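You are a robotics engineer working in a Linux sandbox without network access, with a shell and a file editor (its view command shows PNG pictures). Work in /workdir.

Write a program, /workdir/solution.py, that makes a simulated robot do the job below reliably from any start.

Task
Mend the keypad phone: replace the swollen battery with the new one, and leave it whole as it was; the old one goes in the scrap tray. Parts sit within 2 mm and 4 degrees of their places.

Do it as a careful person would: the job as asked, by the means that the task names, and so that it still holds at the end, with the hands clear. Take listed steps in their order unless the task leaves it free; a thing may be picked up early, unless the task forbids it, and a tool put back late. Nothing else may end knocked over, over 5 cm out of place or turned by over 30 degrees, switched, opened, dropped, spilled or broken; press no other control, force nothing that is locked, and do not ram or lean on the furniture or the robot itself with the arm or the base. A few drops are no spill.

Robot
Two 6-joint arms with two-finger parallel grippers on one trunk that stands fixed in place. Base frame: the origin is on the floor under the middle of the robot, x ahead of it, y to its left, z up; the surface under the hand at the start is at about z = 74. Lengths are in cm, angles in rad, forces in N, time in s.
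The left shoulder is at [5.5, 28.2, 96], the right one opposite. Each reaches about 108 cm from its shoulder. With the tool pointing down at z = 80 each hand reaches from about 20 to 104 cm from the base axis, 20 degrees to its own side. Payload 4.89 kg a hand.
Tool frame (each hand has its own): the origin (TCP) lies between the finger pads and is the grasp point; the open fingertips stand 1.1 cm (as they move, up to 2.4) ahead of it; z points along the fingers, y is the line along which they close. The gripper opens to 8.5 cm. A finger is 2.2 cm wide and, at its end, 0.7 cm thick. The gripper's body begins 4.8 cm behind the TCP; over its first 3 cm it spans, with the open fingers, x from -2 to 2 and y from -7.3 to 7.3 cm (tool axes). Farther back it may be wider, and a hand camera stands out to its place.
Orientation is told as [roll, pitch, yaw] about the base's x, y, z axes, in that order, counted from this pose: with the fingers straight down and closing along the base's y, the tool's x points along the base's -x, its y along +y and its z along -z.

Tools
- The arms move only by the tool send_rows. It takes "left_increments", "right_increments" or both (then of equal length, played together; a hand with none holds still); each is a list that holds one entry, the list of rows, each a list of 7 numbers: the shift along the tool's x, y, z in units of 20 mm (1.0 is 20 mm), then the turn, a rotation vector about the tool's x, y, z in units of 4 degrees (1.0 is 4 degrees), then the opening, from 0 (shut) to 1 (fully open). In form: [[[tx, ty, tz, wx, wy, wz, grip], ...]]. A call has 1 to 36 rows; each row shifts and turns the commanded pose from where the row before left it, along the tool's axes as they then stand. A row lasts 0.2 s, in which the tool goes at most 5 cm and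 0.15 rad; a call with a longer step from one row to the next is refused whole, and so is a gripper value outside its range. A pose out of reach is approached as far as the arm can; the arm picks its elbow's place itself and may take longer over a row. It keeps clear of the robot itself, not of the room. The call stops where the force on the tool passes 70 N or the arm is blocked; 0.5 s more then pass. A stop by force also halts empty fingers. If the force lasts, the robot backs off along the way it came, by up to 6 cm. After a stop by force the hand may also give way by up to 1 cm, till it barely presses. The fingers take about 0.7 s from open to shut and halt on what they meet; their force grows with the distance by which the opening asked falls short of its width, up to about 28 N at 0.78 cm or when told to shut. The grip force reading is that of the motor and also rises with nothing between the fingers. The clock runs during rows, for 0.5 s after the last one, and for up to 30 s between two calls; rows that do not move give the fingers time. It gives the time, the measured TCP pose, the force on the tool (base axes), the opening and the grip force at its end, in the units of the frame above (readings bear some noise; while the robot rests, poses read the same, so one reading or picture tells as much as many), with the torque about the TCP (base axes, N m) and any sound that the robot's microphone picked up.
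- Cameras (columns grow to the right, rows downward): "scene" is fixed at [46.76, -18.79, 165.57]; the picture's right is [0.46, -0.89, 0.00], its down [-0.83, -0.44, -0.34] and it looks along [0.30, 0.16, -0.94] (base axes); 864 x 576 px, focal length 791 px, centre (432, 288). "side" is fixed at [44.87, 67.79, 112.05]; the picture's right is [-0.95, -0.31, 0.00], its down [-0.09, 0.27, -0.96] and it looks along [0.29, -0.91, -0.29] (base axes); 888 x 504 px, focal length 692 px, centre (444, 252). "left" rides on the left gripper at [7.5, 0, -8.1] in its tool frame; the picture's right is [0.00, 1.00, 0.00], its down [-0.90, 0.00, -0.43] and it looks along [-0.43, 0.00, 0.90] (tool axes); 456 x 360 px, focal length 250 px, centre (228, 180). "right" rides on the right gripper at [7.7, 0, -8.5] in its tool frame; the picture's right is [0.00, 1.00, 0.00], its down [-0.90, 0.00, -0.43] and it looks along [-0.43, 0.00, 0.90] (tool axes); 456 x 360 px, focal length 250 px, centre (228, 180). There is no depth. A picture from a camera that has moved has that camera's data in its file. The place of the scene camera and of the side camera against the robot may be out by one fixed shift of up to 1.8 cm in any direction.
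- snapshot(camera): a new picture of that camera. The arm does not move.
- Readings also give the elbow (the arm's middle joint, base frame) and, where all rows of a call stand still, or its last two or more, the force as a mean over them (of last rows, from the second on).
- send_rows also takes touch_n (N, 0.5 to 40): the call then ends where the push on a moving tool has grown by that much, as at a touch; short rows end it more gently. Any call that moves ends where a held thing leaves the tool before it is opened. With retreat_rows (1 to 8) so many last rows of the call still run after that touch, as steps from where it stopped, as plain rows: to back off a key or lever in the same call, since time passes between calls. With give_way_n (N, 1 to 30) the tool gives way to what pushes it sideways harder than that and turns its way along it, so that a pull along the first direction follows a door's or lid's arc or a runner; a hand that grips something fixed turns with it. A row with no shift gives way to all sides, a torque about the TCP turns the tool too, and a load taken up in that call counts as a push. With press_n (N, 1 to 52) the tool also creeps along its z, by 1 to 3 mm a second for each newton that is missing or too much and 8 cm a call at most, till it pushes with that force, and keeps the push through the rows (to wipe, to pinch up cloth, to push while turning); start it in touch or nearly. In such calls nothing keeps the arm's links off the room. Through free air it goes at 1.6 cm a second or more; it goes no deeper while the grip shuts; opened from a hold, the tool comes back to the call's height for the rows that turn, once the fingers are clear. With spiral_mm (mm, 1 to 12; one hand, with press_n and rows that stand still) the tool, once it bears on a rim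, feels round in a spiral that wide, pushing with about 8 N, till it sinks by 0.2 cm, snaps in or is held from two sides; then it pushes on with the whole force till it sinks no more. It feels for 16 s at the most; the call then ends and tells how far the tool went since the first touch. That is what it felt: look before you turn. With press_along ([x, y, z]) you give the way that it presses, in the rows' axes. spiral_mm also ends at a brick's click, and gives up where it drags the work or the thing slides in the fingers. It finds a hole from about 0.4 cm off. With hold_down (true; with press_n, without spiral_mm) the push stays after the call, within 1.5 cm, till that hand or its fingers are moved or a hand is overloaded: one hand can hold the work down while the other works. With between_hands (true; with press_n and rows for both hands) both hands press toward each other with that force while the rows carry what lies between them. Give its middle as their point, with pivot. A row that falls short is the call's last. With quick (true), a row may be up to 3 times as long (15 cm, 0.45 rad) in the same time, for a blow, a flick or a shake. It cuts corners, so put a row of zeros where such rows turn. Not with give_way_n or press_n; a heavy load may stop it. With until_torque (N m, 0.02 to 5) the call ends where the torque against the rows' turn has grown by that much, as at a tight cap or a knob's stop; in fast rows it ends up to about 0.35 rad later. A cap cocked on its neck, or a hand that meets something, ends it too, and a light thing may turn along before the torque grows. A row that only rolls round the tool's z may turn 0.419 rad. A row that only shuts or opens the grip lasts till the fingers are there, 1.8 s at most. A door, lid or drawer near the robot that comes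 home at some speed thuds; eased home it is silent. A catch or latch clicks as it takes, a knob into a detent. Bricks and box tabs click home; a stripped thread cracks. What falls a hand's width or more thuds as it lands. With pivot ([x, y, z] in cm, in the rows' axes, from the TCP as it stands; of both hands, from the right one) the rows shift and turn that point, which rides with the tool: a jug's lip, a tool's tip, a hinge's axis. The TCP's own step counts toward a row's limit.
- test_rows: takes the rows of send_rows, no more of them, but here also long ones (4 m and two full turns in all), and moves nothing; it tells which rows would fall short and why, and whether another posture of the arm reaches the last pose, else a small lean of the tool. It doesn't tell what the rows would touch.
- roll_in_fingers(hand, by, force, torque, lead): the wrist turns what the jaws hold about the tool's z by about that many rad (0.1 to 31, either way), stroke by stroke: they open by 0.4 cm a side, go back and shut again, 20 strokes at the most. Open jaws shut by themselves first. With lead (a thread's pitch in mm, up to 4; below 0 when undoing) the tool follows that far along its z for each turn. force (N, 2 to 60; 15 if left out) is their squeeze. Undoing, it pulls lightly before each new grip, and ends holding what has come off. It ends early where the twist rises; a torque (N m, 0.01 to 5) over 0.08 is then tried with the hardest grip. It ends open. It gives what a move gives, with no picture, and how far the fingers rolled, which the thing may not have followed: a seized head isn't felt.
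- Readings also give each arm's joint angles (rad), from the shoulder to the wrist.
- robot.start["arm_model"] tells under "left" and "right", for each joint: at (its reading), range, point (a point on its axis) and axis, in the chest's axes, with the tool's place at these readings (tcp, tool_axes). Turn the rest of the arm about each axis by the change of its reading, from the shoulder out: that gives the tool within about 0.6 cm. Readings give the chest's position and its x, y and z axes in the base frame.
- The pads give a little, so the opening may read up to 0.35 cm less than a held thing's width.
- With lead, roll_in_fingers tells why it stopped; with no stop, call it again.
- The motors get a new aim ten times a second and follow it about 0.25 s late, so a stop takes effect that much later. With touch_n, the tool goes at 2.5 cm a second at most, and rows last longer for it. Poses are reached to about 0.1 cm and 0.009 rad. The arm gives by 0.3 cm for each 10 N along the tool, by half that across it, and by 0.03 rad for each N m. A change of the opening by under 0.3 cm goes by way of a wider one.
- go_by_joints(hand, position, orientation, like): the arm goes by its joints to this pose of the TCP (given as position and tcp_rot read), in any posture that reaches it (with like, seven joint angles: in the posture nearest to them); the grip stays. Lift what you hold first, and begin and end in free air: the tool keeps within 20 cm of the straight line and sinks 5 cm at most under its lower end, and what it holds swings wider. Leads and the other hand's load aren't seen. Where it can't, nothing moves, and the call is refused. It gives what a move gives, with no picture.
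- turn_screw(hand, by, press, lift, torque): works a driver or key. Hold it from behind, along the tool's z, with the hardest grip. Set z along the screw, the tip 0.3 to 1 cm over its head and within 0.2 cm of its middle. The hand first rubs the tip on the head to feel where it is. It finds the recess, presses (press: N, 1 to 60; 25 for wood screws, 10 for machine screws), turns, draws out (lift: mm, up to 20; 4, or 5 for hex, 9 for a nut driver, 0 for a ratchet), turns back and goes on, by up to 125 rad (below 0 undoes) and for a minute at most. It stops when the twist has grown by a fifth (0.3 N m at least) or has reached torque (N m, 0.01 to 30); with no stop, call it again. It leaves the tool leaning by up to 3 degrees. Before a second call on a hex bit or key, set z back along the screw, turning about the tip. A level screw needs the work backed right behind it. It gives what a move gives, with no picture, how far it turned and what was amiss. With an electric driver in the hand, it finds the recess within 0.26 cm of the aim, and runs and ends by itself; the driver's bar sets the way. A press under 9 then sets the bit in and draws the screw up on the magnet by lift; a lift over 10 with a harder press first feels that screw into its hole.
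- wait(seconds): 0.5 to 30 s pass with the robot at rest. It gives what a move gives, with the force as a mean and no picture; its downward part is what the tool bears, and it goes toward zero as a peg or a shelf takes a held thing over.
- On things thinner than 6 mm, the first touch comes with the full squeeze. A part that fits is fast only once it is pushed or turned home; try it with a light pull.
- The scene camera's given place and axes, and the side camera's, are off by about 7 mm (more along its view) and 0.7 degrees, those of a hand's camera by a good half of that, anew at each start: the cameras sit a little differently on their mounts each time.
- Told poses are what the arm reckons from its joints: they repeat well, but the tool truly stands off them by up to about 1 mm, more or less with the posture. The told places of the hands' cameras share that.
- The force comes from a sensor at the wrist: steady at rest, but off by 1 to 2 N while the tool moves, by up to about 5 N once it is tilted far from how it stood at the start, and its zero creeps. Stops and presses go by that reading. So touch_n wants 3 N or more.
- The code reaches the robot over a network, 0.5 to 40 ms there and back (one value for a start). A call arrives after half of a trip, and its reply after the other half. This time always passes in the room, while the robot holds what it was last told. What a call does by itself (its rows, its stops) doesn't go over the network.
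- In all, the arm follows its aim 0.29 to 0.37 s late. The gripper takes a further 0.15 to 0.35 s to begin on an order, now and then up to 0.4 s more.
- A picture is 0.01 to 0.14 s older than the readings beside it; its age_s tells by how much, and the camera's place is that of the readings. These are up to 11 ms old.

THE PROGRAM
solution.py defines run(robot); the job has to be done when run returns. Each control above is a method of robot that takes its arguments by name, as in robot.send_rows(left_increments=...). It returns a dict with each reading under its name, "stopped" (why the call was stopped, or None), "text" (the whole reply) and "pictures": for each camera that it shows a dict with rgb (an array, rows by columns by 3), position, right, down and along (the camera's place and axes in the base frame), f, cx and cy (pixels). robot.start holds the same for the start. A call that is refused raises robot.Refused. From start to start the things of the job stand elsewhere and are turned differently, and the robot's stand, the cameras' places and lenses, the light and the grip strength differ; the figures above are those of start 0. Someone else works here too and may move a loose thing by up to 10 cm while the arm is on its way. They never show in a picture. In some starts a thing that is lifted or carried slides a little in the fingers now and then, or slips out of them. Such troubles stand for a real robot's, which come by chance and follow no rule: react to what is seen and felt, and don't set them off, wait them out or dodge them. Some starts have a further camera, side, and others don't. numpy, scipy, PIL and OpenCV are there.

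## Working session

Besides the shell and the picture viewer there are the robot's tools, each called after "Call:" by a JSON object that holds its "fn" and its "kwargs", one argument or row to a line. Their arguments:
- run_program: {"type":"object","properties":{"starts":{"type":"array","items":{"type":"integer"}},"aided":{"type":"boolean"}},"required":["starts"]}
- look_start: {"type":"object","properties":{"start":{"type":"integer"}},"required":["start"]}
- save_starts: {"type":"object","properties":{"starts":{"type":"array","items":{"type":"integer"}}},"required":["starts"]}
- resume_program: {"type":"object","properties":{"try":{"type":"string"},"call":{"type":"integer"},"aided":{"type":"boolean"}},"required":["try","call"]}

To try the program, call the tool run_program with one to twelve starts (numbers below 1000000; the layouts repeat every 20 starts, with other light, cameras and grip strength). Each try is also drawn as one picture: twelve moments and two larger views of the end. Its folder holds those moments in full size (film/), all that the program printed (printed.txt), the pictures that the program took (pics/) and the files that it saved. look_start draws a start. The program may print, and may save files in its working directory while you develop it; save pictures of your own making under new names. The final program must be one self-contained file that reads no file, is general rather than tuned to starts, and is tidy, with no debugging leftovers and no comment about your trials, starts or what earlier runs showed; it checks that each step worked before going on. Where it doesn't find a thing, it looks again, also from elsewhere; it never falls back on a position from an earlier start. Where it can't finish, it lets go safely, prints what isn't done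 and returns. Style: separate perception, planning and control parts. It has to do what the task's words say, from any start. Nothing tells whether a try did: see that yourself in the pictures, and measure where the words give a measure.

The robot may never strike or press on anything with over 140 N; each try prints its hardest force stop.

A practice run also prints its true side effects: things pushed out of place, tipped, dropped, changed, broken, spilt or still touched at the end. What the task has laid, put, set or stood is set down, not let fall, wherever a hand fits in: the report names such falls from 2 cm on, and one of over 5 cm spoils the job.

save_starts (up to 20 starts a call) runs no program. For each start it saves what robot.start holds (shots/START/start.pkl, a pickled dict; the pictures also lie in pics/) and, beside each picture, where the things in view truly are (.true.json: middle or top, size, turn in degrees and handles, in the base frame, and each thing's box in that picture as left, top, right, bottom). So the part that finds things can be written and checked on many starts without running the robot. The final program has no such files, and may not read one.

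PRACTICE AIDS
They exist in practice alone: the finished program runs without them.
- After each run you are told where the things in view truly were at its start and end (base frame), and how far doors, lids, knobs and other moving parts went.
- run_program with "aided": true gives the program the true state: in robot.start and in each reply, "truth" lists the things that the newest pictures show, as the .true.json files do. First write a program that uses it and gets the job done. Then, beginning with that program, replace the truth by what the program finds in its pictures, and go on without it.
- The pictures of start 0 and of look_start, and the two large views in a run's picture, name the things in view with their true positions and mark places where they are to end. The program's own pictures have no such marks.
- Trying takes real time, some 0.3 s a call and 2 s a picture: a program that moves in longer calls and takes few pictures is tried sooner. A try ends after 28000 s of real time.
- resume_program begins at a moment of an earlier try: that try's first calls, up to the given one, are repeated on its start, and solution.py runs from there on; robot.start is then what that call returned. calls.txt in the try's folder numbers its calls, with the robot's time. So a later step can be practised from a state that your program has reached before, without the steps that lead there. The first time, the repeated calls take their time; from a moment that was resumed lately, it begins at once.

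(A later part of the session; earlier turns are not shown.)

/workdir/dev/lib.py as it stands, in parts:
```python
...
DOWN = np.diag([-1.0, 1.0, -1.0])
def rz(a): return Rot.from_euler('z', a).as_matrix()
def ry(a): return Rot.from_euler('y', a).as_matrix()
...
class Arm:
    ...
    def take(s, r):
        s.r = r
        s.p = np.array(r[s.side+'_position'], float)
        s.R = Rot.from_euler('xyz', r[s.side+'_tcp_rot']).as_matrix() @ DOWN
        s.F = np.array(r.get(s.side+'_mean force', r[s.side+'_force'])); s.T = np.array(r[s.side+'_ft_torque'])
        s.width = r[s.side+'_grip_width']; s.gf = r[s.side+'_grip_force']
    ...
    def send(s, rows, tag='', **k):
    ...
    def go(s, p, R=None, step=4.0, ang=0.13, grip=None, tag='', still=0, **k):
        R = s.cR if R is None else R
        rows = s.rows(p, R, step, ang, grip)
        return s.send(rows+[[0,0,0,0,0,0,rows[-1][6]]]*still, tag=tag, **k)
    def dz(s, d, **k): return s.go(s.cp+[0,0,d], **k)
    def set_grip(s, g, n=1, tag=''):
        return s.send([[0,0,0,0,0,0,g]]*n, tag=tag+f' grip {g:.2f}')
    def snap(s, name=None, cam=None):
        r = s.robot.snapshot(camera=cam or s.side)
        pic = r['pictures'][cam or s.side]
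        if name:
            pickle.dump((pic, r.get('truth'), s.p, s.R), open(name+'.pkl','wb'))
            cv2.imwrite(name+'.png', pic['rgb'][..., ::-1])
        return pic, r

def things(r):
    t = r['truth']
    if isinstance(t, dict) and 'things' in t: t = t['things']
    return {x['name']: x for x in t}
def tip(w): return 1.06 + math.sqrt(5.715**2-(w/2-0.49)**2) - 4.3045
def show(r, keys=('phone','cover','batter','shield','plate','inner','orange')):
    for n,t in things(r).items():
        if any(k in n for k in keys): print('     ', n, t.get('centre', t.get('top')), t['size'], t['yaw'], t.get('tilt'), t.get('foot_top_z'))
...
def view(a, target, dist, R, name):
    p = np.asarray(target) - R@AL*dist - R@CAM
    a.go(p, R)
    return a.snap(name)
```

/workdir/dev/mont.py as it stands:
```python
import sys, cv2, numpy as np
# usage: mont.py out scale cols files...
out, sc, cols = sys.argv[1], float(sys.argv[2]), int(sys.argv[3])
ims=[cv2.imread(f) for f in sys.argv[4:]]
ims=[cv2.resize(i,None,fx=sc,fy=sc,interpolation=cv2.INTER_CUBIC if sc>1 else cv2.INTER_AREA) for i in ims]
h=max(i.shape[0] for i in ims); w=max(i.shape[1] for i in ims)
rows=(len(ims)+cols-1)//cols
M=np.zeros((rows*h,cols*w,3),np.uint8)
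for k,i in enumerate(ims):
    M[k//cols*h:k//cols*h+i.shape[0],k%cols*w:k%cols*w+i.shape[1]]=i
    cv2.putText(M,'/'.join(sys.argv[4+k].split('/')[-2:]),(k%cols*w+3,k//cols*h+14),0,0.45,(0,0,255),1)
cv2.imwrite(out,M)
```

View /workdir/view/m.png

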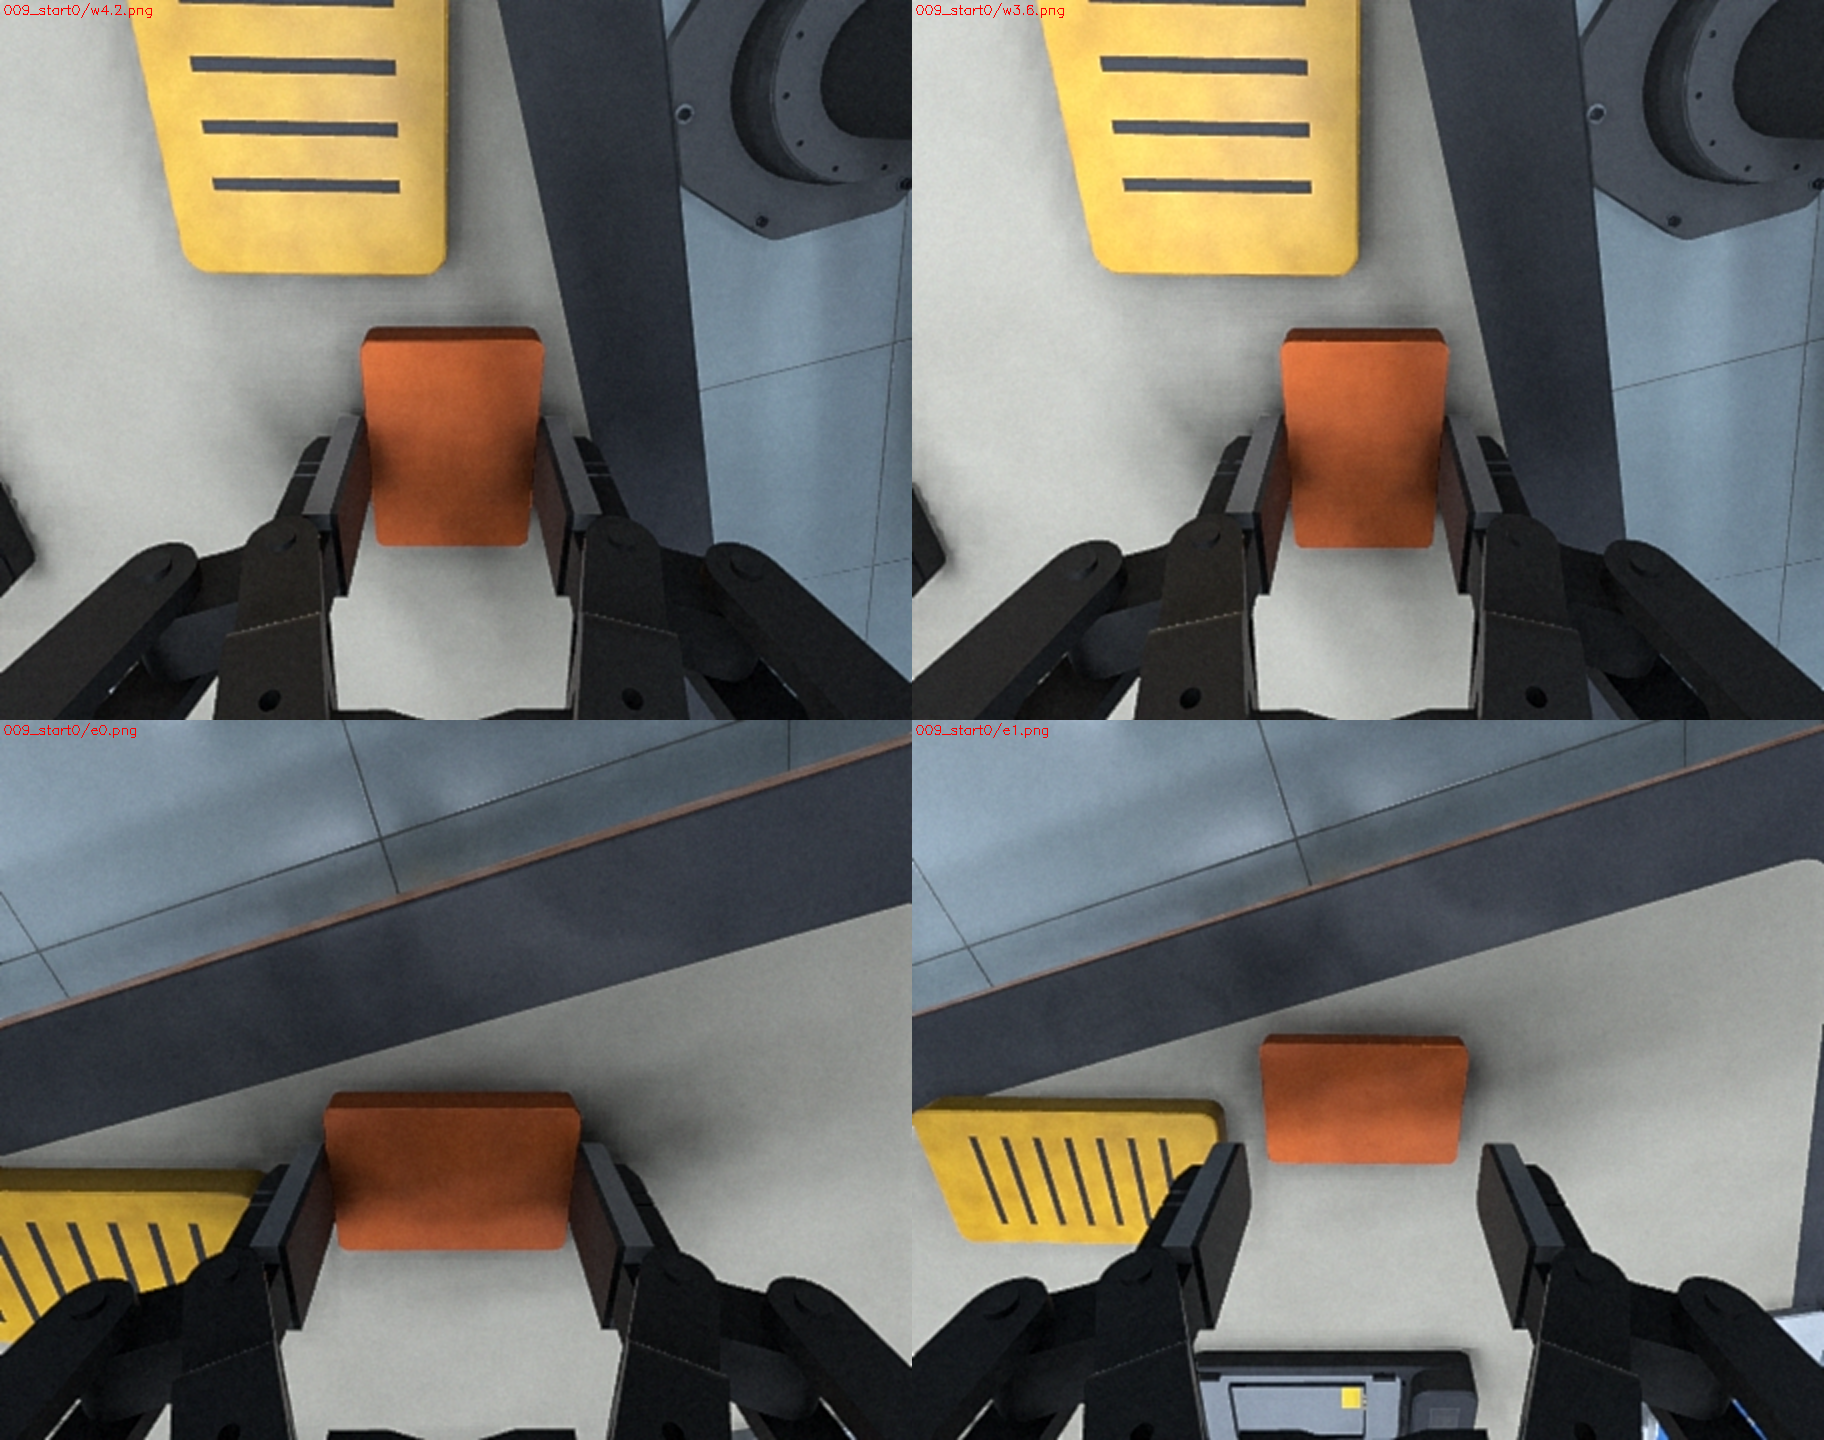

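```bash
cd /workdir; cat >> dev/lib.py <<'EOF'
def brief(r, keys=('seal','swollen','phone')):
    return ' | '.join(f"{n[-8:]} {t.get('centre')} {t['yaw']} t{t.get('tilt')}" for n,t in things(r).items() if any(k in n for k in keys))
def heard(r):
    return [l for l in r['text'].split('\n') if 'heard' in l]
QUIET = False
_print = print
def print(*a, **k):
    if QUIET and a and isinstance(a[0], str) and a[0].startswith('['): 
        if any('heard' in str(x) for x in a): _print('        ', a[0][:50], a[-2:])
        return
    _print(*a, **k)
EOF
cat > dev/ex7.py <<'EOF'
def run(robot):
    global QUIET; QUIET = True
    yaw = math.radians(-107)
    a = Arm(robot, 'right')
    sv = np.array([56.0,-2.0,74.4]); k=0
    for (size, dy, ws) in ((4.3, math.pi, (4.1, 3.95, 3.8, 3.6)), (6.3, math.pi/2, (6.0, 5.8,5.6,5.4))):
      for h in (0.15, 0.65):
        for w in ws:
            R = rz(yaw+dy)@DOWN
            a.go([sv[0],sv[1],80], R, grip=(size+1)/8.5)
            a.go([sv[0],sv[1],74+h+tip(w)], R, step=1)
            a.set_grip(w/8.5); w0, g0 = a.width, a.gf
            a.dz(3, step=0.5)
            pic, r = a.snap(f'e{k}'); k+=1
            print(size, h, w, '->', w0, g0, '/', a.width, a.gf, brief(r, ('seal','swollen')))
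            up = things(r)['battery seal']['centre'][2] > 76
            if up: a.dz(-2.9, step=0.5)
            a.set_grip((size+1)/8.5); a.dz(4)
            pic, r = a.snap(); t = things(r)['battery seal']; sv = t['centre']; yaw = math.radians(t['yaw'])
            if sv[2] > 74.55 or any('swollen' in n for n in things(r)): print('changed', brief(r)); return
EOF
cat dev/lib.py dev/ex7.py > solution.py
```

```text
(no output)
```

Call:
{"fn": "resume_program", "kwargs": {
  "try": "008_start0",
  "call": 66,
  "aided": true
}}

```text
start 0: the program ran to its end; ended at 138 s after 50 calls; force stops 0; side effects: kp seal is still touched; picture: runs/010_start0/film.png
truly, at the start (base frame, cm): keypad phone middle [70.4, -7.8, 75.0], turned -107.0 degrees; new battery middle [75.0, 8.5, 75.6], turned -95.0 degrees; yellow back cover middle [70.0, -9.2, 75.5], turned -107.0 degrees; scrap top [77.5, -27.0, 74.4], turned -90.0 degrees; winding rod middle [80.6, 26.9, 79.2], turned -90.0 degrees; chuck body middle [67.5, 27.0, 75.4], turned -90.0 degrees; ball bearing middle [61.2, 27.0, 75.5], turned -90.0 degrees; tool housing middle [80.5, 20.0, 79.0], turned -90.0 degrees; collet middle [67.5, 20.0, 75.1], turned -90.0 degrees; knurled chuck nut middle [74.0, 23.5, 75.3], turned -90.0 degrees; nose piece middle [61.2, 20.0, 75.6], turned -90.0 degrees; grey parts board middle [71.0, 23.5, 75.4], turned -90.0 degrees; battery board middle [75.0, 8.5, 74.6], turned -95.0 degrees; scrap tray middle [77.5, -27.0, 75.2], turned -90.0 degrees; gearbox middle [80.5, 50.0, 76.6], turned -90.0 degrees; leaflet middle [98.4, 38.5, 87.3], turned -90.0 degrees
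truly, at the end (base frame, cm): keypad phone middle [70.2, -7.8, 75.0], turned -107.0 degrees; new battery middle [75.0, 8.5, 75.6], turned -95.0 degrees; battery seal middle [57.9, -3.3, 76.8], turned -89.0 degrees; yellow back cover middle [56.0, -11.9, 74.5], turned -107.0 degrees; swollen battery middle [58.9, -3.5, 74.3], turned -90.0 degrees; scrap top [77.5, -27.0, 74.4], turned -90.0 degrees; tool housing middle [80.5, 20.0, 79.0], turned -90.0 degrees; battery board middle [75.0, 8.5, 74.6], turned -95.0 degrees; collet middle [67.5, 20.0, 75.1], turned -90.0 degrees; knurled chuck nut middle [74.0, 23.5, 75.3], turned -90.0 degrees; winding rod middle [80.6, 26.9, 79.2], turned -90.0 degrees; nose piece middle [61.2, 20.0, 75.6], turned -90.0 degrees; grey parts board middle [71.0, 23.5, 75.4], turned -90.0 degrees; chuck body middle [67.5, 27.0, 75.4], turned -90.0 degrees; ball bearing middle [61.2, 27.0, 75.5], turned -90.0 degrees; scrap tray middle [77.5, -27.0, 75.2], turned -90.0 degrees
4.3 0.15 4.1 -> 4.1 0.1 / 4.07 0.1 ery seal [56.0, -2.1, 75.3] -107.0 t0 |  battery [56.0, -2.0, 74.3] -107.0 t0
4.3 0.15 3.95 -> 4.03 0.7 / 4.0 0.0 ery seal [56.1, -2.1, 74.4] -106.0 t0
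4.3 0.15 3.8 -> 3.89 1.8 / 3.82 0.1 ery seal [56.1, -2.2, 74.4] -106.0 t0
4.3 0.15 3.6 -> 3.89 6.2 / 3.6 0.1 ery seal [56.2, -2.1, 74.4] -106.0 t0
4.3 0.65 4.1 -> 4.25 2.9 / 4.25 2.9 ery seal [56.3, -2.1, 77.4] -106.0 t1 |  battery [56.2, -2.1, 74.3] -106.0 t0
4.3 0.65 3.95 -> 4.03 0.9 / 4.03 0.6 ery seal [56.3, -2.1, 77.4] -106.0 t0 |  battery [56.2, -2.1, 74.3] -105.0 t0
changed ad phone [70.2, -7.8, 75.0] -107.0 t0 | ery seal [57.9, -3.3, 76.8] -89.0 t58 |  battery [58.9, -3.5, 74.3] -90.0 t0
```

```bash
cd /workdir; R=$(ls -d runs/* | tail -1); L=$(ls $R/pics/*right.png | tail -1); python3 dev/mont.py view/m.png 1.5 2 $R/e0.png $R/e4.png $R/e5.png $L
```

```text
(no output)
```

View /workdir/view/m.png

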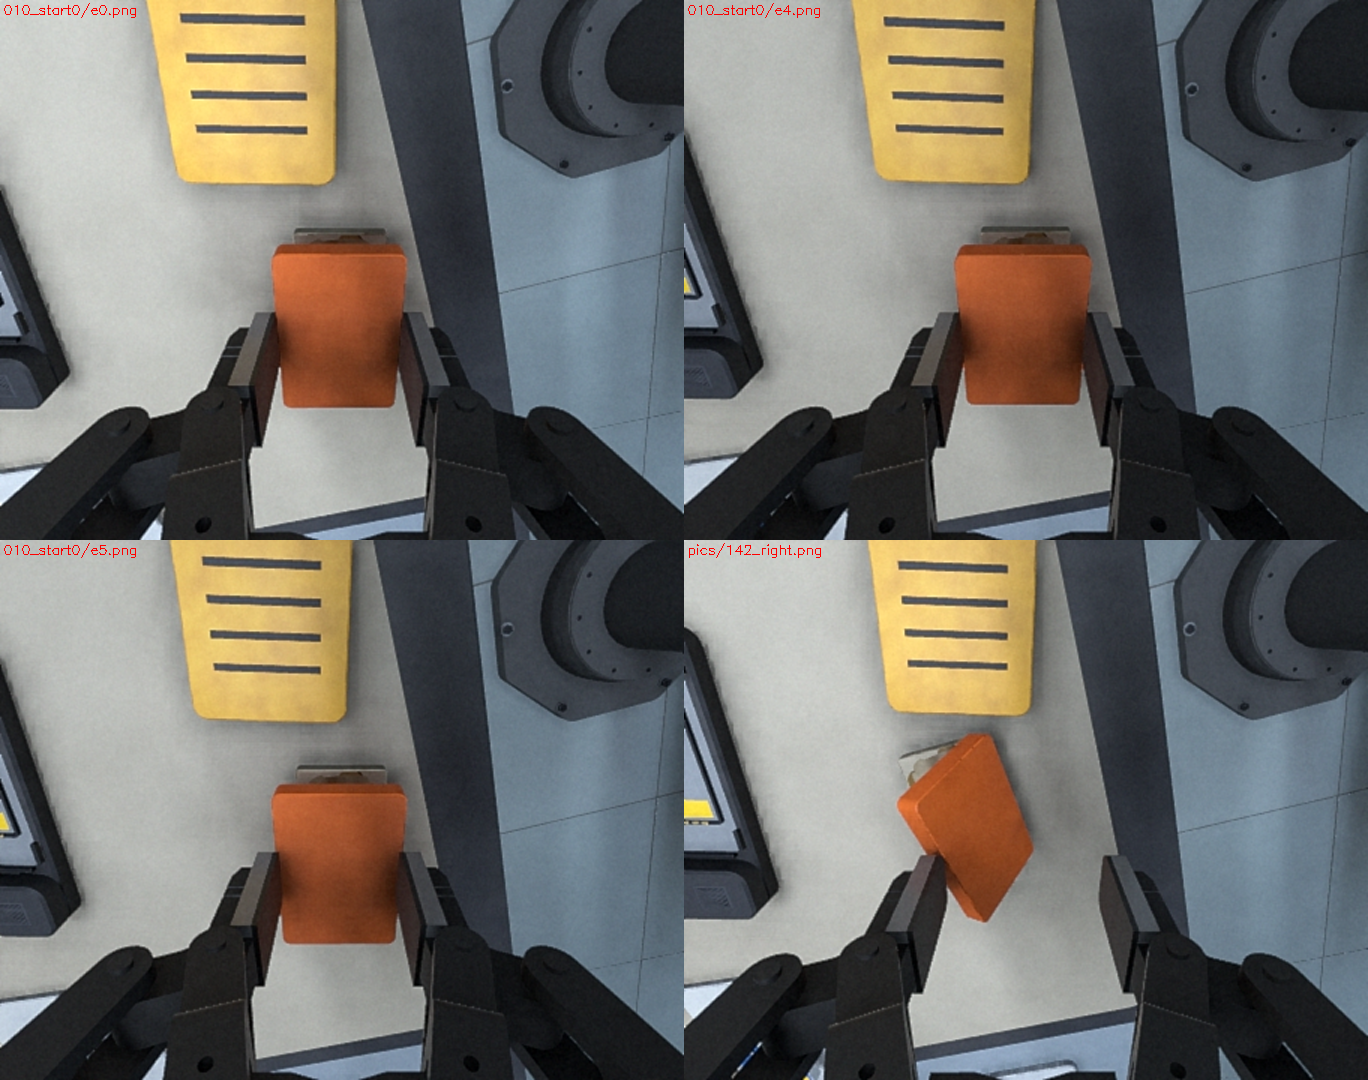

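```bash
cd /workdir; tail -18 runs/010_start0/calls.txt | tr '\n' ';'; cat > dev/ex8.py <<'EOF'
def run(robot):
    global QUIET; QUIET = True
    yaw = math.radians(-106)
    a = Arm(robot, 'right'); a.grip = 4.1/8.5
    print(a.width, a.gf)
    a.go([58,-24,80], step=2); print(a.width, a.gf)
    a.go([58,-24,74.7+tip(4.1)], step=1); print(a.width, a.gf)
    a.set_grip(5.3/8.5); a.dz(5)
    R = rz(yaw+math.pi)@DOWN
    a.go([56,-2,83], grip=1)
    pic, r = view(a, [56.2,-2.1,74.6], 14, R, 'old0'); show(r)
    pic, r = view(a, [56.2,-2.1,74.6], 14, rz(yaw+math.pi/2)@ry(-0.4)@DOWN, 'old1')
    a.go([58,-24,84], R)
    k = 0
    for (size, dy, ws) in ((4.3, math.pi, (4.15, 4.05, 3.95, 3.8, 3.6, 3.2)), (6.3, math.pi/2, (6.1, 5.9,5.6))):
      for h in (0.25, 0.65):
        for w in ws:
            pic, r = a.snap(); t = things(r)['battery seal']; sv = t['centre']; yaw = math.radians(t['yaw'])
            if sv[2] > 74.55: print('changed', brief(r)); return
            R = rz(yaw+dy)@DOWN
            a.go([sv[0],sv[1],80], R, grip=(size+1)/8.5)
            a.go([sv[0],sv[1],74+h+tip(w)], R, step=1)
            a.set_grip(w/8.5); L = [(a.width, a.gf)]
            a.dz(1.5, step=0.5); L.append((a.width, a.gf))
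            for i in range(4):
                a.take(robot.wait(seconds=0.5)); L.append((a.width, a.gf))
            pic, r = a.snap(f'e{k}'); k+=1
            print(size, h, w, '->', L, brief(r, ('seal',)))
            up = things(r)['battery seal']['centre'][2] > 75
            if up: a.dz(-1.4, step=0.5)
            a.set_grip((size+1)/8.5); a.dz(4)
EOF
cat dev/lib.py dev/ex8.py > solution.py
```

```text
99 120.8 s send_rows;100 122.2 s send_rows;101 123.5 s send_rows;102 125.3 s send_rows;103 125.3 s snapshot;104 127.1 s send_rows;105 128.4 s send_rows;106 129.2 s send_rows;107 129.2 s snapshot;108 130.0 s send_rows;109 131.5 s send_rows;110 132.7 s send_rows;111 134.5 s send_rows;112 134.5 s snapshot;113 136.4 s send_rows;114 137.6 s send_rows;115 138.4 s send_rows;116 138.4 s snapshot;
```

Call:
{"fn": "resume_program", "kwargs": {
  "try": "010_start0",
  "call": 103,
  "aided": true
}}

```text
start 0: the program ran to its end; ended at 257 s after 133 calls; force stops 0; side effects: none; picture: runs/011_start0/film.png
truly, at the start (base frame, cm): keypad phone middle [70.4, -7.8, 75.0], turned -107.0 degrees; new battery middle [75.0, 8.5, 75.6], turned -95.0 degrees; yellow back cover middle [70.0, -9.2, 75.5], turned -107.0 degrees; scrap top [77.5, -27.0, 74.4], turned -90.0 degrees; winding rod middle [80.6, 26.9, 79.2], turned -90.0 degrees; chuck body middle [67.5, 27.0, 75.4], turned -90.0 degrees; ball bearing middle [61.2, 27.0, 75.5], turned -90.0 degrees; tool housing middle [80.5, 20.0, 79.0], turned -90.0 degrees; collet middle [67.5, 20.0, 75.1], turned -90.0 degrees; knurled chuck nut middle [74.0, 23.5, 75.3], turned -90.0 degrees; nose piece middle [61.2, 20.0, 75.6], turned -90.0 degrees; grey parts board middle [71.0, 23.5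, 75.4], turned -90.0 degrees; battery board middle [75.0, 8.5, 74.6], turned -95.0 degrees; scrap tray middle [77.5, -27.0, 75.2], turned -90.0 degrees; gearbox middle [80.5, 50.0, 76.6], turned -90.0 degrees; leaflet middle [98.4, 38.5, 87.3], turned -90.0 degrees
truly, at the end (base frame, cm): keypad phone middle [70.2, -7.8, 75.0], turned -107.0 degrees; new battery middle [75.0, 8.5, 75.6], turned -95.0 degrees; battery seal middle [58.2, -23.9, 75.2], turned -104.0 degrees; yellow back cover middle [56.0, -11.9, 74.5], turned -107.0 degrees; swollen battery middle [56.2, -2.1, 74.3], turned -106.0 degrees; scrap top [77.5, -27.0, 74.4], turned -90.0 degrees; tool housing middle [80.5, 20.0, 79.0], turned -90.0 degrees; scrap tray middle [77.5, -27.0, 75.2], turned -90.0 degrees; battery board middle [75.0, 8.5, 74.6], turned -95.0 degrees; collet middle [67.5, 20.0, 75.1], turned -90.0 degrees; knurled chuck nut middle [74.0, 23.5, 75.3], turned -90.0 degrees; winding rod middle [80.6, 26.9, 79.2], turned -90.0 degrees; nose piece middle [61.2, 20.0, 75.6], turned -90.0 degrees; grey parts board middle [71.0, 23.5, 75.4], turned -90.0 degrees; chuck body middle [67.5, 27.0, 75.4], turned -90.0 degrees; ball bearing middle [61.2, 27.0, 75.5], turned -90.0 degrees
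4.25 1.9
4.21 2.4
4.18 2.1
      keypad phone [70.2, -7.8, 75.0] [12.4, 5.4, 2.1] -107.0 0 [74.0, 76.1]
      new battery [75.0, 8.5, 75.6] [5.6, 3.6, 0.6] -95.0 0 [75.3, 75.9]
      battery seal [58.0, -23.8, 74.4] [6.3, 4.3, 0.9] -105.0 0 [74.0, 74.9]
      yellow back cover [56.0, -11.9, 74.5] [9.6, 5.4, 1.0] -107.0 0 [74.0, 75.0]
      swollen battery [56.2, -2.1, 74.3] [5.6, 3.6, 0.6] -106.0 0 [74.0, 74.6]
      battery board [75.0, 8.5, 74.6] [10.0, 9.0, 1.3] -95.0 0 [74.0, 75.3]
4.3 0.25 4.15 -> [(4.18, 0.0), (4.21, 1.7), (4.1, 0.2), (4.1, 0.0), (4.1, 0.1), (4.1, 0.0)] ery seal [57.9, -23.8, 74.4] -105.0 t0
4.3 0.25 4.05 -> [(4.03, 1.4), (4.07, 1.1), (4.07, 1.2), (4.07, 1.0), (4.07, 1.8), (4.07, 0.9)] ery seal [57.9, -23.8, 75.9] -105.0 t0
4.3 0.25 3.95 -> [(4.0, 1.2), (3.96, 0.0), (3.96, 0.0), (3.96, 0.1), (3.96, 0.0), (3.96, 0.0)] ery seal [57.9, -23.8, 74.4] -105.0 t0
4.3 0.25 3.8 -> [(3.64, 1.0), (3.85, 0.0), (3.85, 0.1), (3.85, 0.1), (3.85, 0.2), (3.85, 0.1)] ery seal [57.9, -23.8, 74.4] -105.0 t0
4.3 0.25 3.6 -> [(3.46, 1.4), (3.64, 0.0), (3.64, 0.1), (3.64, 0.1), (3.64, 0.1), (3.64, 0.0)] ery seal [57.9, -23.8, 74.4] -105.0 t0
4.3 0.25 3.2 -> [(3.13, 2.2), (3.2, 0.0), (3.2, 0.1), (3.2, 0.0), (3.2, 0.0), (3.2, 0.2)] ery seal [57.8, -23.8, 74.4] -105.0 t0
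4.3 0.65 4.15 -> [(4.25, 2.4), (4.1, 0.1), (4.1, 0.0), (4.1, 0.2), (4.1, 0.0), (4.1, 0.0)] ery seal [58.1, -23.9, 74.4] -103.0 t0
4.3 0.65 4.05 -> [(4.1, 1.7), (4.1, 2.1), (4.1, 1.8), (4.1, 2.0), (4.1, 2.4), (4.1, 1.9)] ery seal [58.0, -24.0, 75.8] -103.0 t1
4.3 0.65 3.95 -> [(4.03, 1.4), (4.0, 0.1), (4.0, 0.1), (4.0, 0.1), (4.0, 0.1), (4.0, 0.0)] ery seal [58.0, -23.9, 74.4] -103.0 t0
4.3 0.65 3.8 -> [(3.89, 3.1), (3.82, 0.0), (3.82, 0.1), (3.82, 0.1), (3.82, 0.0), (3.82, 0.0)] ery seal [57.9, -23.9, 74.6] -104.0 t5
changed ad phone [70.2, -7.8, 75.0] -107.0 t0 | ery seal [58.2, -23.9, 75.2] -104.0 t160 |  battery [56.2, -2.1, 74.3] -106.0 t0
```

```bash
cd /workdir; R=$(ls -d runs/* | tail -1); head -12 $R/printed.txt; python3 dev/mont.py view/m.png 2 2 $R/old0.png $R/old1.png
```

```text
4.25 1.9
4.21 2.4
4.18 2.1
      keypad phone [70.2, -7.8, 75.0] [12.4, 5.4, 2.1] -107.0 0 [74.0, 76.1]
      new battery [75.0, 8.5, 75.6] [5.6, 3.6, 0.6] -95.0 0 [75.3, 75.9]
      battery seal [58.0, -23.8, 74.4] [6.3, 4.3, 0.9] -105.0 0 [74.0, 74.9]
      yellow back cover [56.0, -11.9, 74.5] [9.6, 5.4, 1.0] -107.0 0 [74.0, 75.0]
      swollen battery [56.2, -2.1, 74.3] [5.6, 3.6, 0.6] -106.0 0 [74.0, 74.6]
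      battery board [75.0, 8.5, 74.6] [10.0, 9.0, 1.3] -95.0 0 [74.0, 75.3]
4.3 0.25 4.15 -> [(4.18, 0.0), (4.21, 1.7), (4.1, 0.2), (4.1, 0.0), (4.1, 0.1), (4.1, 0.0)] ery seal [57.9, -23.8, 74.4] -105.0 t0
4.3 0.25 4.05 -> [(4.03, 1.4), (4.07, 1.1), (4.07, 1.2), (4.07, 1.0), (4.07, 1.8), (4.07, 0.9)] ery seal [57.9, -23.8, 75.9] -105.0 t0
4.3 0.25 3.95 -> [(4.0, 1.2), (3.96, 0.0), (3.96, 0.0), (3.96, 0.1), (3.96, 0.0), (3.96, 0.0)] ery seal [57.9, -23.8, 74.4] -105.0 t0
```

View /workdir/view/m.png

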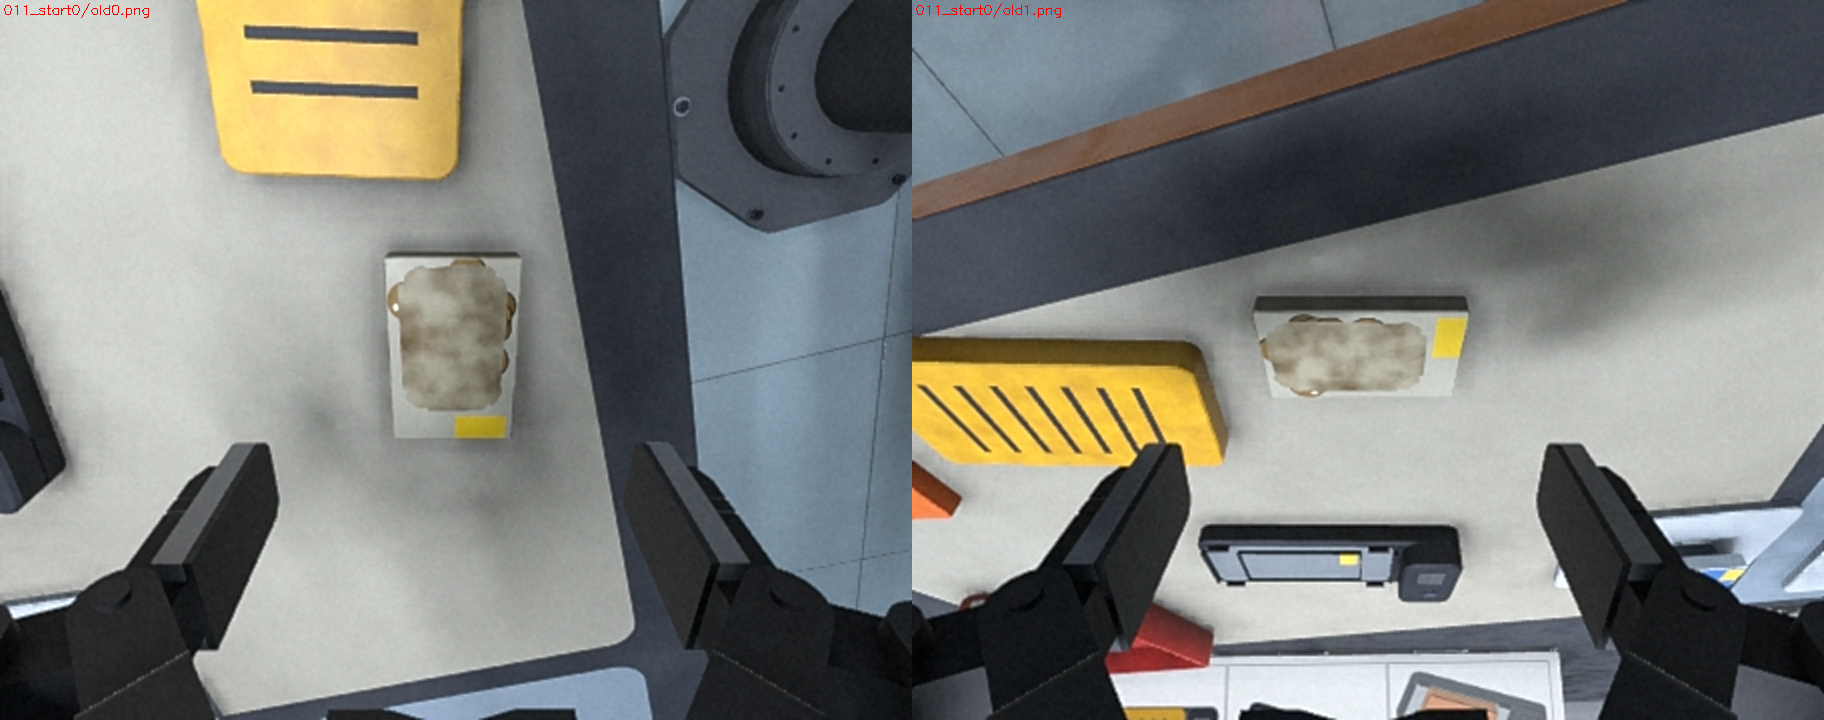

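```bash
cd /workdir; sed -n 104,118p runs/011_start0/calls.txt | tr '\n' ';'; cat >> dev/lib.py <<'EOF'
def seal_w(pic, z):
    """width and length of the orange blob's top, in the picture's axes"""
    im = pic['rgb'].astype(float)
    s = (im[...,0]-im[...,2])/(im.sum(2)+20)
    m = ((s>0.33)&(im[...,1]<0.62*im[...,0])).astype(np.uint8)
    n, lab, st, cen = cv2.connectedComponentsWithStats(m)
    if n < 2: return None
    k = 1+np.argmax(st[1:,4]); ys, xs = np.nonzero(lab==k)
    d = pic['along']+np.outer((xs-pic['cx'])/pic['f'], pic['right'])+np.outer((ys-pic['cy'])/pic['f'], pic['down'])
    P = pic['position']+d*((z-pic['position'][2])/d[:,2])[:,None]
    ex = np.array(pic['right'][:2]); ey = np.array([-ex[1], ex[0]])
    a = P[:,:2]@ex; b = P[:,:2]@ey
    return round(float(a.max()-a.min()),2), round(float(b.max()-b.min()),2)
EOF
cat > dev/ex9.py <<'EOF'
def run(robot):
    global QUIET; QUIET = True
    a = Arm(robot, 'right')
    k = 0
    for (size, dy, ws) in ((4.3, math.pi, (4.1, 3.9, 3.5, 2.8, 0)),):
      for h in (0.25,):
        for w in ws:
            pic, r = a.snap(); t = things(r)['battery seal']; sv = t['centre']; yaw = math.radians(t['yaw'])
            if sv[2] > 74.55: print('changed', brief(r)); return
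            R = rz(yaw+dy)@DOWN
            a.go([sv[0],sv[1],80], R, grip=(size+1)/8.5)
            a.go([sv[0],sv[1],74+h+tip(max(w,3))], R, step=1)
            print('w', w, 'free', seal_w(a.snap()[0], 74.9))
            a.send([[0,0,0.002,0,0,0,w/8.5]])
            for i in range(14):
                pic, r = a.snap(f'w{w}' if i==13 else None); a.take(r)
                print('   ', round(r['clock'],2), a.width, a.gf, a.F, seal_w(pic, 74.9), brief(r,('seal',)))
                import time; time.sleep(0.04 if i < 9 else 0.3)
            a.set_grip((size+1)/8.5); a.dz(4)
EOF
cat dev/lib.py dev/ex9.py > solution.py
```

```text
104 128.1 s send_rows;105 129.6 s send_rows;106 130.8 s send_rows;107 131.8 s send_rows;108 133.8 s send_rows;109 134.8 s send_rows;110 134.8 s snapshot;111 138.1 s send_rows;112 138.1 s snapshot;113 141.3 s send_rows;114 141.3 s snapshot;115 143.0 s send_rows;116 144.4 s send_rows;117 146.0 s send_rows;118 147.2 s send_rows;
```

Call:
{"fn": "resume_program", "kwargs": {
  "try": "011_start0",
  "call": 113,
  "aided": true
}}

```text
start 0: the program crashed; ended at 146 s after 6 calls; force stops 0; side effects: kp seal is still touched; picture: runs/012_start0/film.png
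truly, at the start (base frame, cm): keypad phone middle [70.4, -7.8, 75.0], turned -107.0 degrees; new battery middle [75.0, 8.5, 75.6], turned -95.0 degrees; yellow back cover middle [70.0, -9.2, 75.5], turned -107.0 degrees; scrap top [77.5, -27.0, 74.4], turned -90.0 degrees; winding rod middle [80.6, 26.9, 79.2], turned -90.0 degrees; chuck body middle [67.5, 27.0, 75.4], turned -90.0 degrees; ball bearing middle [61.2, 27.0, 75.5], turned -90.0 degrees; tool housing middle [80.5, 20.0, 79.0], turned -90.0 degrees; collet middle [67.5, 20.0, 75.1], turned -90.0 degrees; knurled chuck nut middle [74.0, 23.5, 75.3], turned -90.0 degrees; nose piece middle [61.2, 20.0, 75.6], turned -90.0 degrees; grey parts board middle [71.0, 23.5, 75.4], turned -90.0 degrees; battery board middle [75.0, 8.5, 74.6], turned -95.0 degrees; scrap tray middle [77.5, -27.0, 75.2], turned -90.0 degrees; gearbox middle [80.5, 50.0, 76.6], turned -90.0 degrees; leaflet middle [98.4, 38.5, 87.3], turned -90.0 degrees
truly, at the end (base frame, cm): keypad phone middle [70.2, -7.8, 75.0], turned -107.0 degrees; new battery middle [75.0, 8.5, 75.6], turned -95.0 degrees; battery seal middle [58.0, -23.8, 74.4], turned -105.0 degrees; yellow back cover middle [56.0, -11.9, 74.5], turned -107.0 degrees; swollen battery middle [56.2, -2.1, 74.3], turned -106.0 degrees; scrap top [77.5, -27.0, 74.4], turned -90.0 degrees; tool housing middle [80.5, 20.0, 79.0], turned -90.0 degrees; scrap tray middle [77.5, -27.0, 75.2], turned -90.0 degrees; battery board middle [75.0, 8.5, 74.6], turned -95.0 degrees; collet middle [67.5, 20.0, 75.1], turned -90.0 degrees; knurled chuck nut middle [74.0, 23.5, 75.3], turned -90.0 degrees; winding rod middle [80.6, 26.9, 79.2], turned -90.0 degrees; nose piece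 middle [61.2, 20.0, 75.6], turned -90.0 degrees; grey parts board middle [71.0, 23.5, 75.4], turned -90.0 degrees; chuck body middle [67.5, 27.0, 75.4], turned -90.0 degrees; ball bearing middle [61.2, 27.0, 75.5], turned -90.0 degrees
w 4.1 free (4.15, 6.36)
Traceback (most recent call last):
  File "solution.py", line 118, in run
    pic, r = a.snap(f'w{w}' if i==13 else None); a.take(r)
                                                 ~~~~~~^^^
  File "solution.py", line 18, in take
    s.p = np.array(r[s.side+'_position'], float)
                   ~^^^^^^^^^^^^^^^^^^^^
KeyError: 'right_position'
```

```bash
cd /workdir; R=$(ls -d runs/* | tail -1); cut -c1-80 $R/printed.txt | head -52
```

```text
w 4.1 free (4.15, 6.36)
Traceback (most recent call last):
  File "solution.py", line 118, in run
    pic, r = a.snap(f'w{w}' if i==13 else None); a.take(r)
                                                 ~~~~~~^^^
  File "solution.py", line 18, in take
    s.p = np.array(r[s.side+'_position'], float)
                   ~^^^^^^^^^^^^^^^^^^^^
KeyError: 'right_position'
```

```bash
cd /workdir; cat > dev/ex9.py <<'EOF'
def run(robot):
    global QUIET; QUIET = True
    import time
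    a = Arm(robot, 'right')
    k = 0
    for (size, dy, ws) in ((4.3, math.pi, (4.1, 3.9, 3.5, 2.8, 0)),):
      for h in (0.25,):
        for w in ws:
            pic, r = a.snap(); t = things(r)['battery seal']; sv = t['centre']; yaw = math.radians(t['yaw'])
            if sv[2] > 74.55: print('changed', brief(r)); return
            R = rz(yaw+dy)@DOWN
            a.go([sv[0],sv[1],80], R, grip=(size+1)/8.5)
            a.go([sv[0],sv[1],74+h+tip(max(w,3))], R, step=1)
            print('w', w, 'free', seal_w(a.snap()[0], 74.9))
            r = a.send([[0,0,0.002,0,0,0,w/8.5]]); print('  ', r['clock'], a.width, a.gf)
            L = []
            for i in range(14):
                pic, r = a.snap(f'w{w}' if i==13 else None)
                L.append(seal_w(pic, 74.9)[0])
                time.sleep(0.04)
            print('  ', L); L = []
            for i in range(8):
                r = robot.wait(seconds=0.5); a.take(r); L.append((a.width, a.gf, seal_w(a.snap()[0], 74.9)[0]))
            print('  ', r['clock'], L)
            a.set_grip((size+1)/8.5); a.dz(4)
    print(r.keys())
EOF
cat dev/lib.py dev/ex9.py > solution.py
```

```text
(no output)
```

Call:
{"fn": "resume_program", "kwargs": {
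  "try": "011_start0",
  "call": 113,
  "aided": true
}}

```text
start 0: the program ran to its end; ended at 216 s after 185 calls; force stops 0; side effects: none; picture: runs/013_start0/film.png
truly, at the start (base frame, cm): keypad phone middle [70.4, -7.8, 75.0], turned -107.0 degrees; new battery middle [75.0, 8.5, 75.6], turned -95.0 degrees; yellow back cover middle [70.0, -9.2, 75.5], turned -107.0 degrees; scrap top [77.5, -27.0, 74.4], turned -90.0 degrees; winding rod middle [80.6, 26.9, 79.2], turned -90.0 degrees; chuck body middle [67.5, 27.0, 75.4], turned -90.0 degrees; ball bearing middle [61.2, 27.0, 75.5], turned -90.0 degrees; tool housing middle [80.5, 20.0, 79.0], turned -90.0 degrees; collet middle [67.5, 20.0, 75.1], turned -90.0 degrees; knurled chuck nut middle [74.0, 23.5, 75.3], turned -90.0 degrees; nose piece middle [61.2, 20.0, 75.6], turned -90.0 degrees; grey parts board middle [71.0, 23.5, 75.4], turned -90.0 degrees; battery board middle [75.0, 8.5, 74.6], turned -95.0 degrees; scrap tray middle [77.5, -27.0, 75.2], turned -90.0 degrees; gearbox middle [80.5, 50.0, 76.6], turned -90.0 degrees; leaflet middle [98.4, 38.5, 87.3], turned -90.0 degrees
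truly, at the end (base frame, cm): keypad phone middle [70.2, -7.8, 75.0], turned -107.0 degrees; new battery middle [75.0, 8.5, 75.6], turned -95.0 degrees; battery seal middle [58.0, -23.8, 74.4], turned -105.0 degrees; yellow back cover middle [56.0, -11.9, 74.5], turned -107.0 degrees; swollen battery middle [56.2, -2.1, 74.3], turned -106.0 degrees; scrap top [77.5, -27.0, 74.4], turned -90.0 degrees; tool housing middle [80.5, 20.0, 79.0], turned -90.0 degrees; scrap tray middle [77.5, -27.0, 75.2], turned -90.0 degrees; battery board middle [75.0, 8.5, 74.6], turned -95.0 degrees; collet middle [67.5, 20.0, 75.1], turned -90.0 degrees; knurled chuck nut middle [74.0, 23.5, 75.3], turned -90.0 degrees; winding rod middle [80.6, 26.9, 79.2], turned -90.0 degrees; nose piece middle [61.2, 20.0, 75.6], turned -90.0 degrees; grey parts board middle [71.0, 23.5, 75.4], turned -90.0 degrees; chuck body middle [67.5, 27.0, 75.4], turned -90.0 degrees; ball bearing middle [61.2, 27.0, 75.5], turned -90.0 degrees
w 4.1 free (4.15, 6.36)
   145.8 4.21 1.3
   [4.17, 4.13, 4.09, 4.1, 4.12, 4.15, 4.12, 4.09, 4.12, 4.13, 4.1, 4.11, 4.11, 4.11]
   154.8 [(4.18, 0.5, 4.1), (4.21, 0.9, 4.13), (4.18, 0.5, 4.09), (4.18, 1.1, 4.13), (4.21, 1.9, 4.2), (4.21, 1.2, 4.15), (4.18, 0.8, 4.09), (4.18, 1.0, 4.09)]
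w 3.9 free (4.13, 6.36)
   160.4 4.0 0.8
   [3.99, 3.99, 3.98, 3.98, 3.99, 3.97, 3.98, 3.99, 3.87, 3.99, 3.91, 4.0, 3.96, 4.01]
   169.4 [(4.03, 1.1, 3.99), (4.0, 0.6, 3.99), (4.03, 0.8, 4.01), (4.0, 1.5, 3.99), (4.03, 1.2, 4.0), (4.0, 0.9, 4.01), (4.0, 1.2, 4.0), (4.0, 0.9, 3.97)]
w 3.5 free (4.17, 6.38)
   175.0 3.53 1.5
   [3.55, 3.55, 3.51, 3.49, 3.53, 3.56, 3.51, 3.46, 3.49, 3.52, 3.51, 3.47, 3.55, 3.52]
   184.0 [(3.56, 1.1, 3.52), (3.56, 0.8, 3.54), (3.53, 0.8, 3.53), (3.53, 1.0, 3.46), (3.53, 1.7, 3.48), (3.53, 0.9, 3.54), (3.53, 1.5, 3.48), (3.53, 1.2, 3.55)]
w 2.8 free (4.14, 6.36)
   189.8 2.95 3.4
   [2.92, 2.91, 2.81, 2.95, 2.81, 2.96, 2.94, 2.96, 2.92, 2.95, 2.9, 2.96, 2.86, 2.82]
   198.8 [(2.95, 3.1, 2.94), (2.95, 3.1, 2.85), (2.95, 3.3, 2.92), (2.95, 3.0, 2.92), (2.95, 3.1, 2.96), (2.95, 3.5, 2.9), (2.95, 2.9, 2.9), (2.95, 3.2, 2.89)]
w 0 free (4.14, 6.36)
   205.2 2.09 28.3
   [1.99, 2.0, 1.99, 1.99, 1.99, 1.99, 1.99, 1.99, 1.99, 2.0, 1.99, 1.98, 1.98, 1.99]
   214.2 [(2.09, 28.0, 2.0), (2.09, 27.6, 2.0), (2.09, 27.8, 1.99), (2.09, 27.7, 2.0), (2.09, 27.6, 1.98), (2.09, 28.1, 1.99), (2.09, 27.8, 1.98), (2.09, 27.7, 1.99)]
dict_keys(['stopped', 'text', 'clock', 'left_position', 'left_tcp_rot', 'left_force', 'left_mean force', 'left_ft_torque', 'left_grip_width', 'left_grip_force', 'left_joint angles', 'left_elbow', 'right_position', 'right_tcp_rot', 'right_force', 'right_mean force', 'right_ft_torque', 'right_grip_width', 'right_grip_force', 'right_joint angles', 'right_elbow', 'chest position', 'chest axes', 'truth', 'pictures'])
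```

```bash
cd /workdir; R=$(ls -d runs/* | tail -1); cut -c1-200 $R/printed.txt | head -8; python3 dev/mont.py view/m.png 1 3 $R/w*.png
```

```text
w 4.1 free (4.15, 6.36)
   145.8 4.21 1.3
   [4.17, 4.13, 4.09, 4.1, 4.12, 4.15, 4.12, 4.09, 4.12, 4.13, 4.1, 4.11, 4.11, 4.11]
   154.8 [(4.18, 0.5, 4.1), (4.21, 0.9, 4.13), (4.18, 0.5, 4.09), (4.18, 1.1, 4.13), (4.21, 1.9, 4.2), (4.21, 1.2, 4.15), (4.18, 0.8, 4.09), (4.18, 1.0, 4.09)]
w 3.9 free (4.13, 6.36)
   160.4 4.0 0.8
   [3.99, 3.99, 3.98, 3.98, 3.99, 3.97, 3.98, 3.99, 3.87, 3.99, 3.91, 4.0, 3.96, 4.01]
   169.4 [(4.03, 1.1, 3.99), (4.0, 0.6, 3.99), (4.03, 0.8, 4.01), (4.0, 1.5, 3.99), (4.03, 1.2, 4.0), (4.0, 0.9, 4.01), (4.0, 1.2, 4.0), (4.0, 0.9, 3.97)]
```

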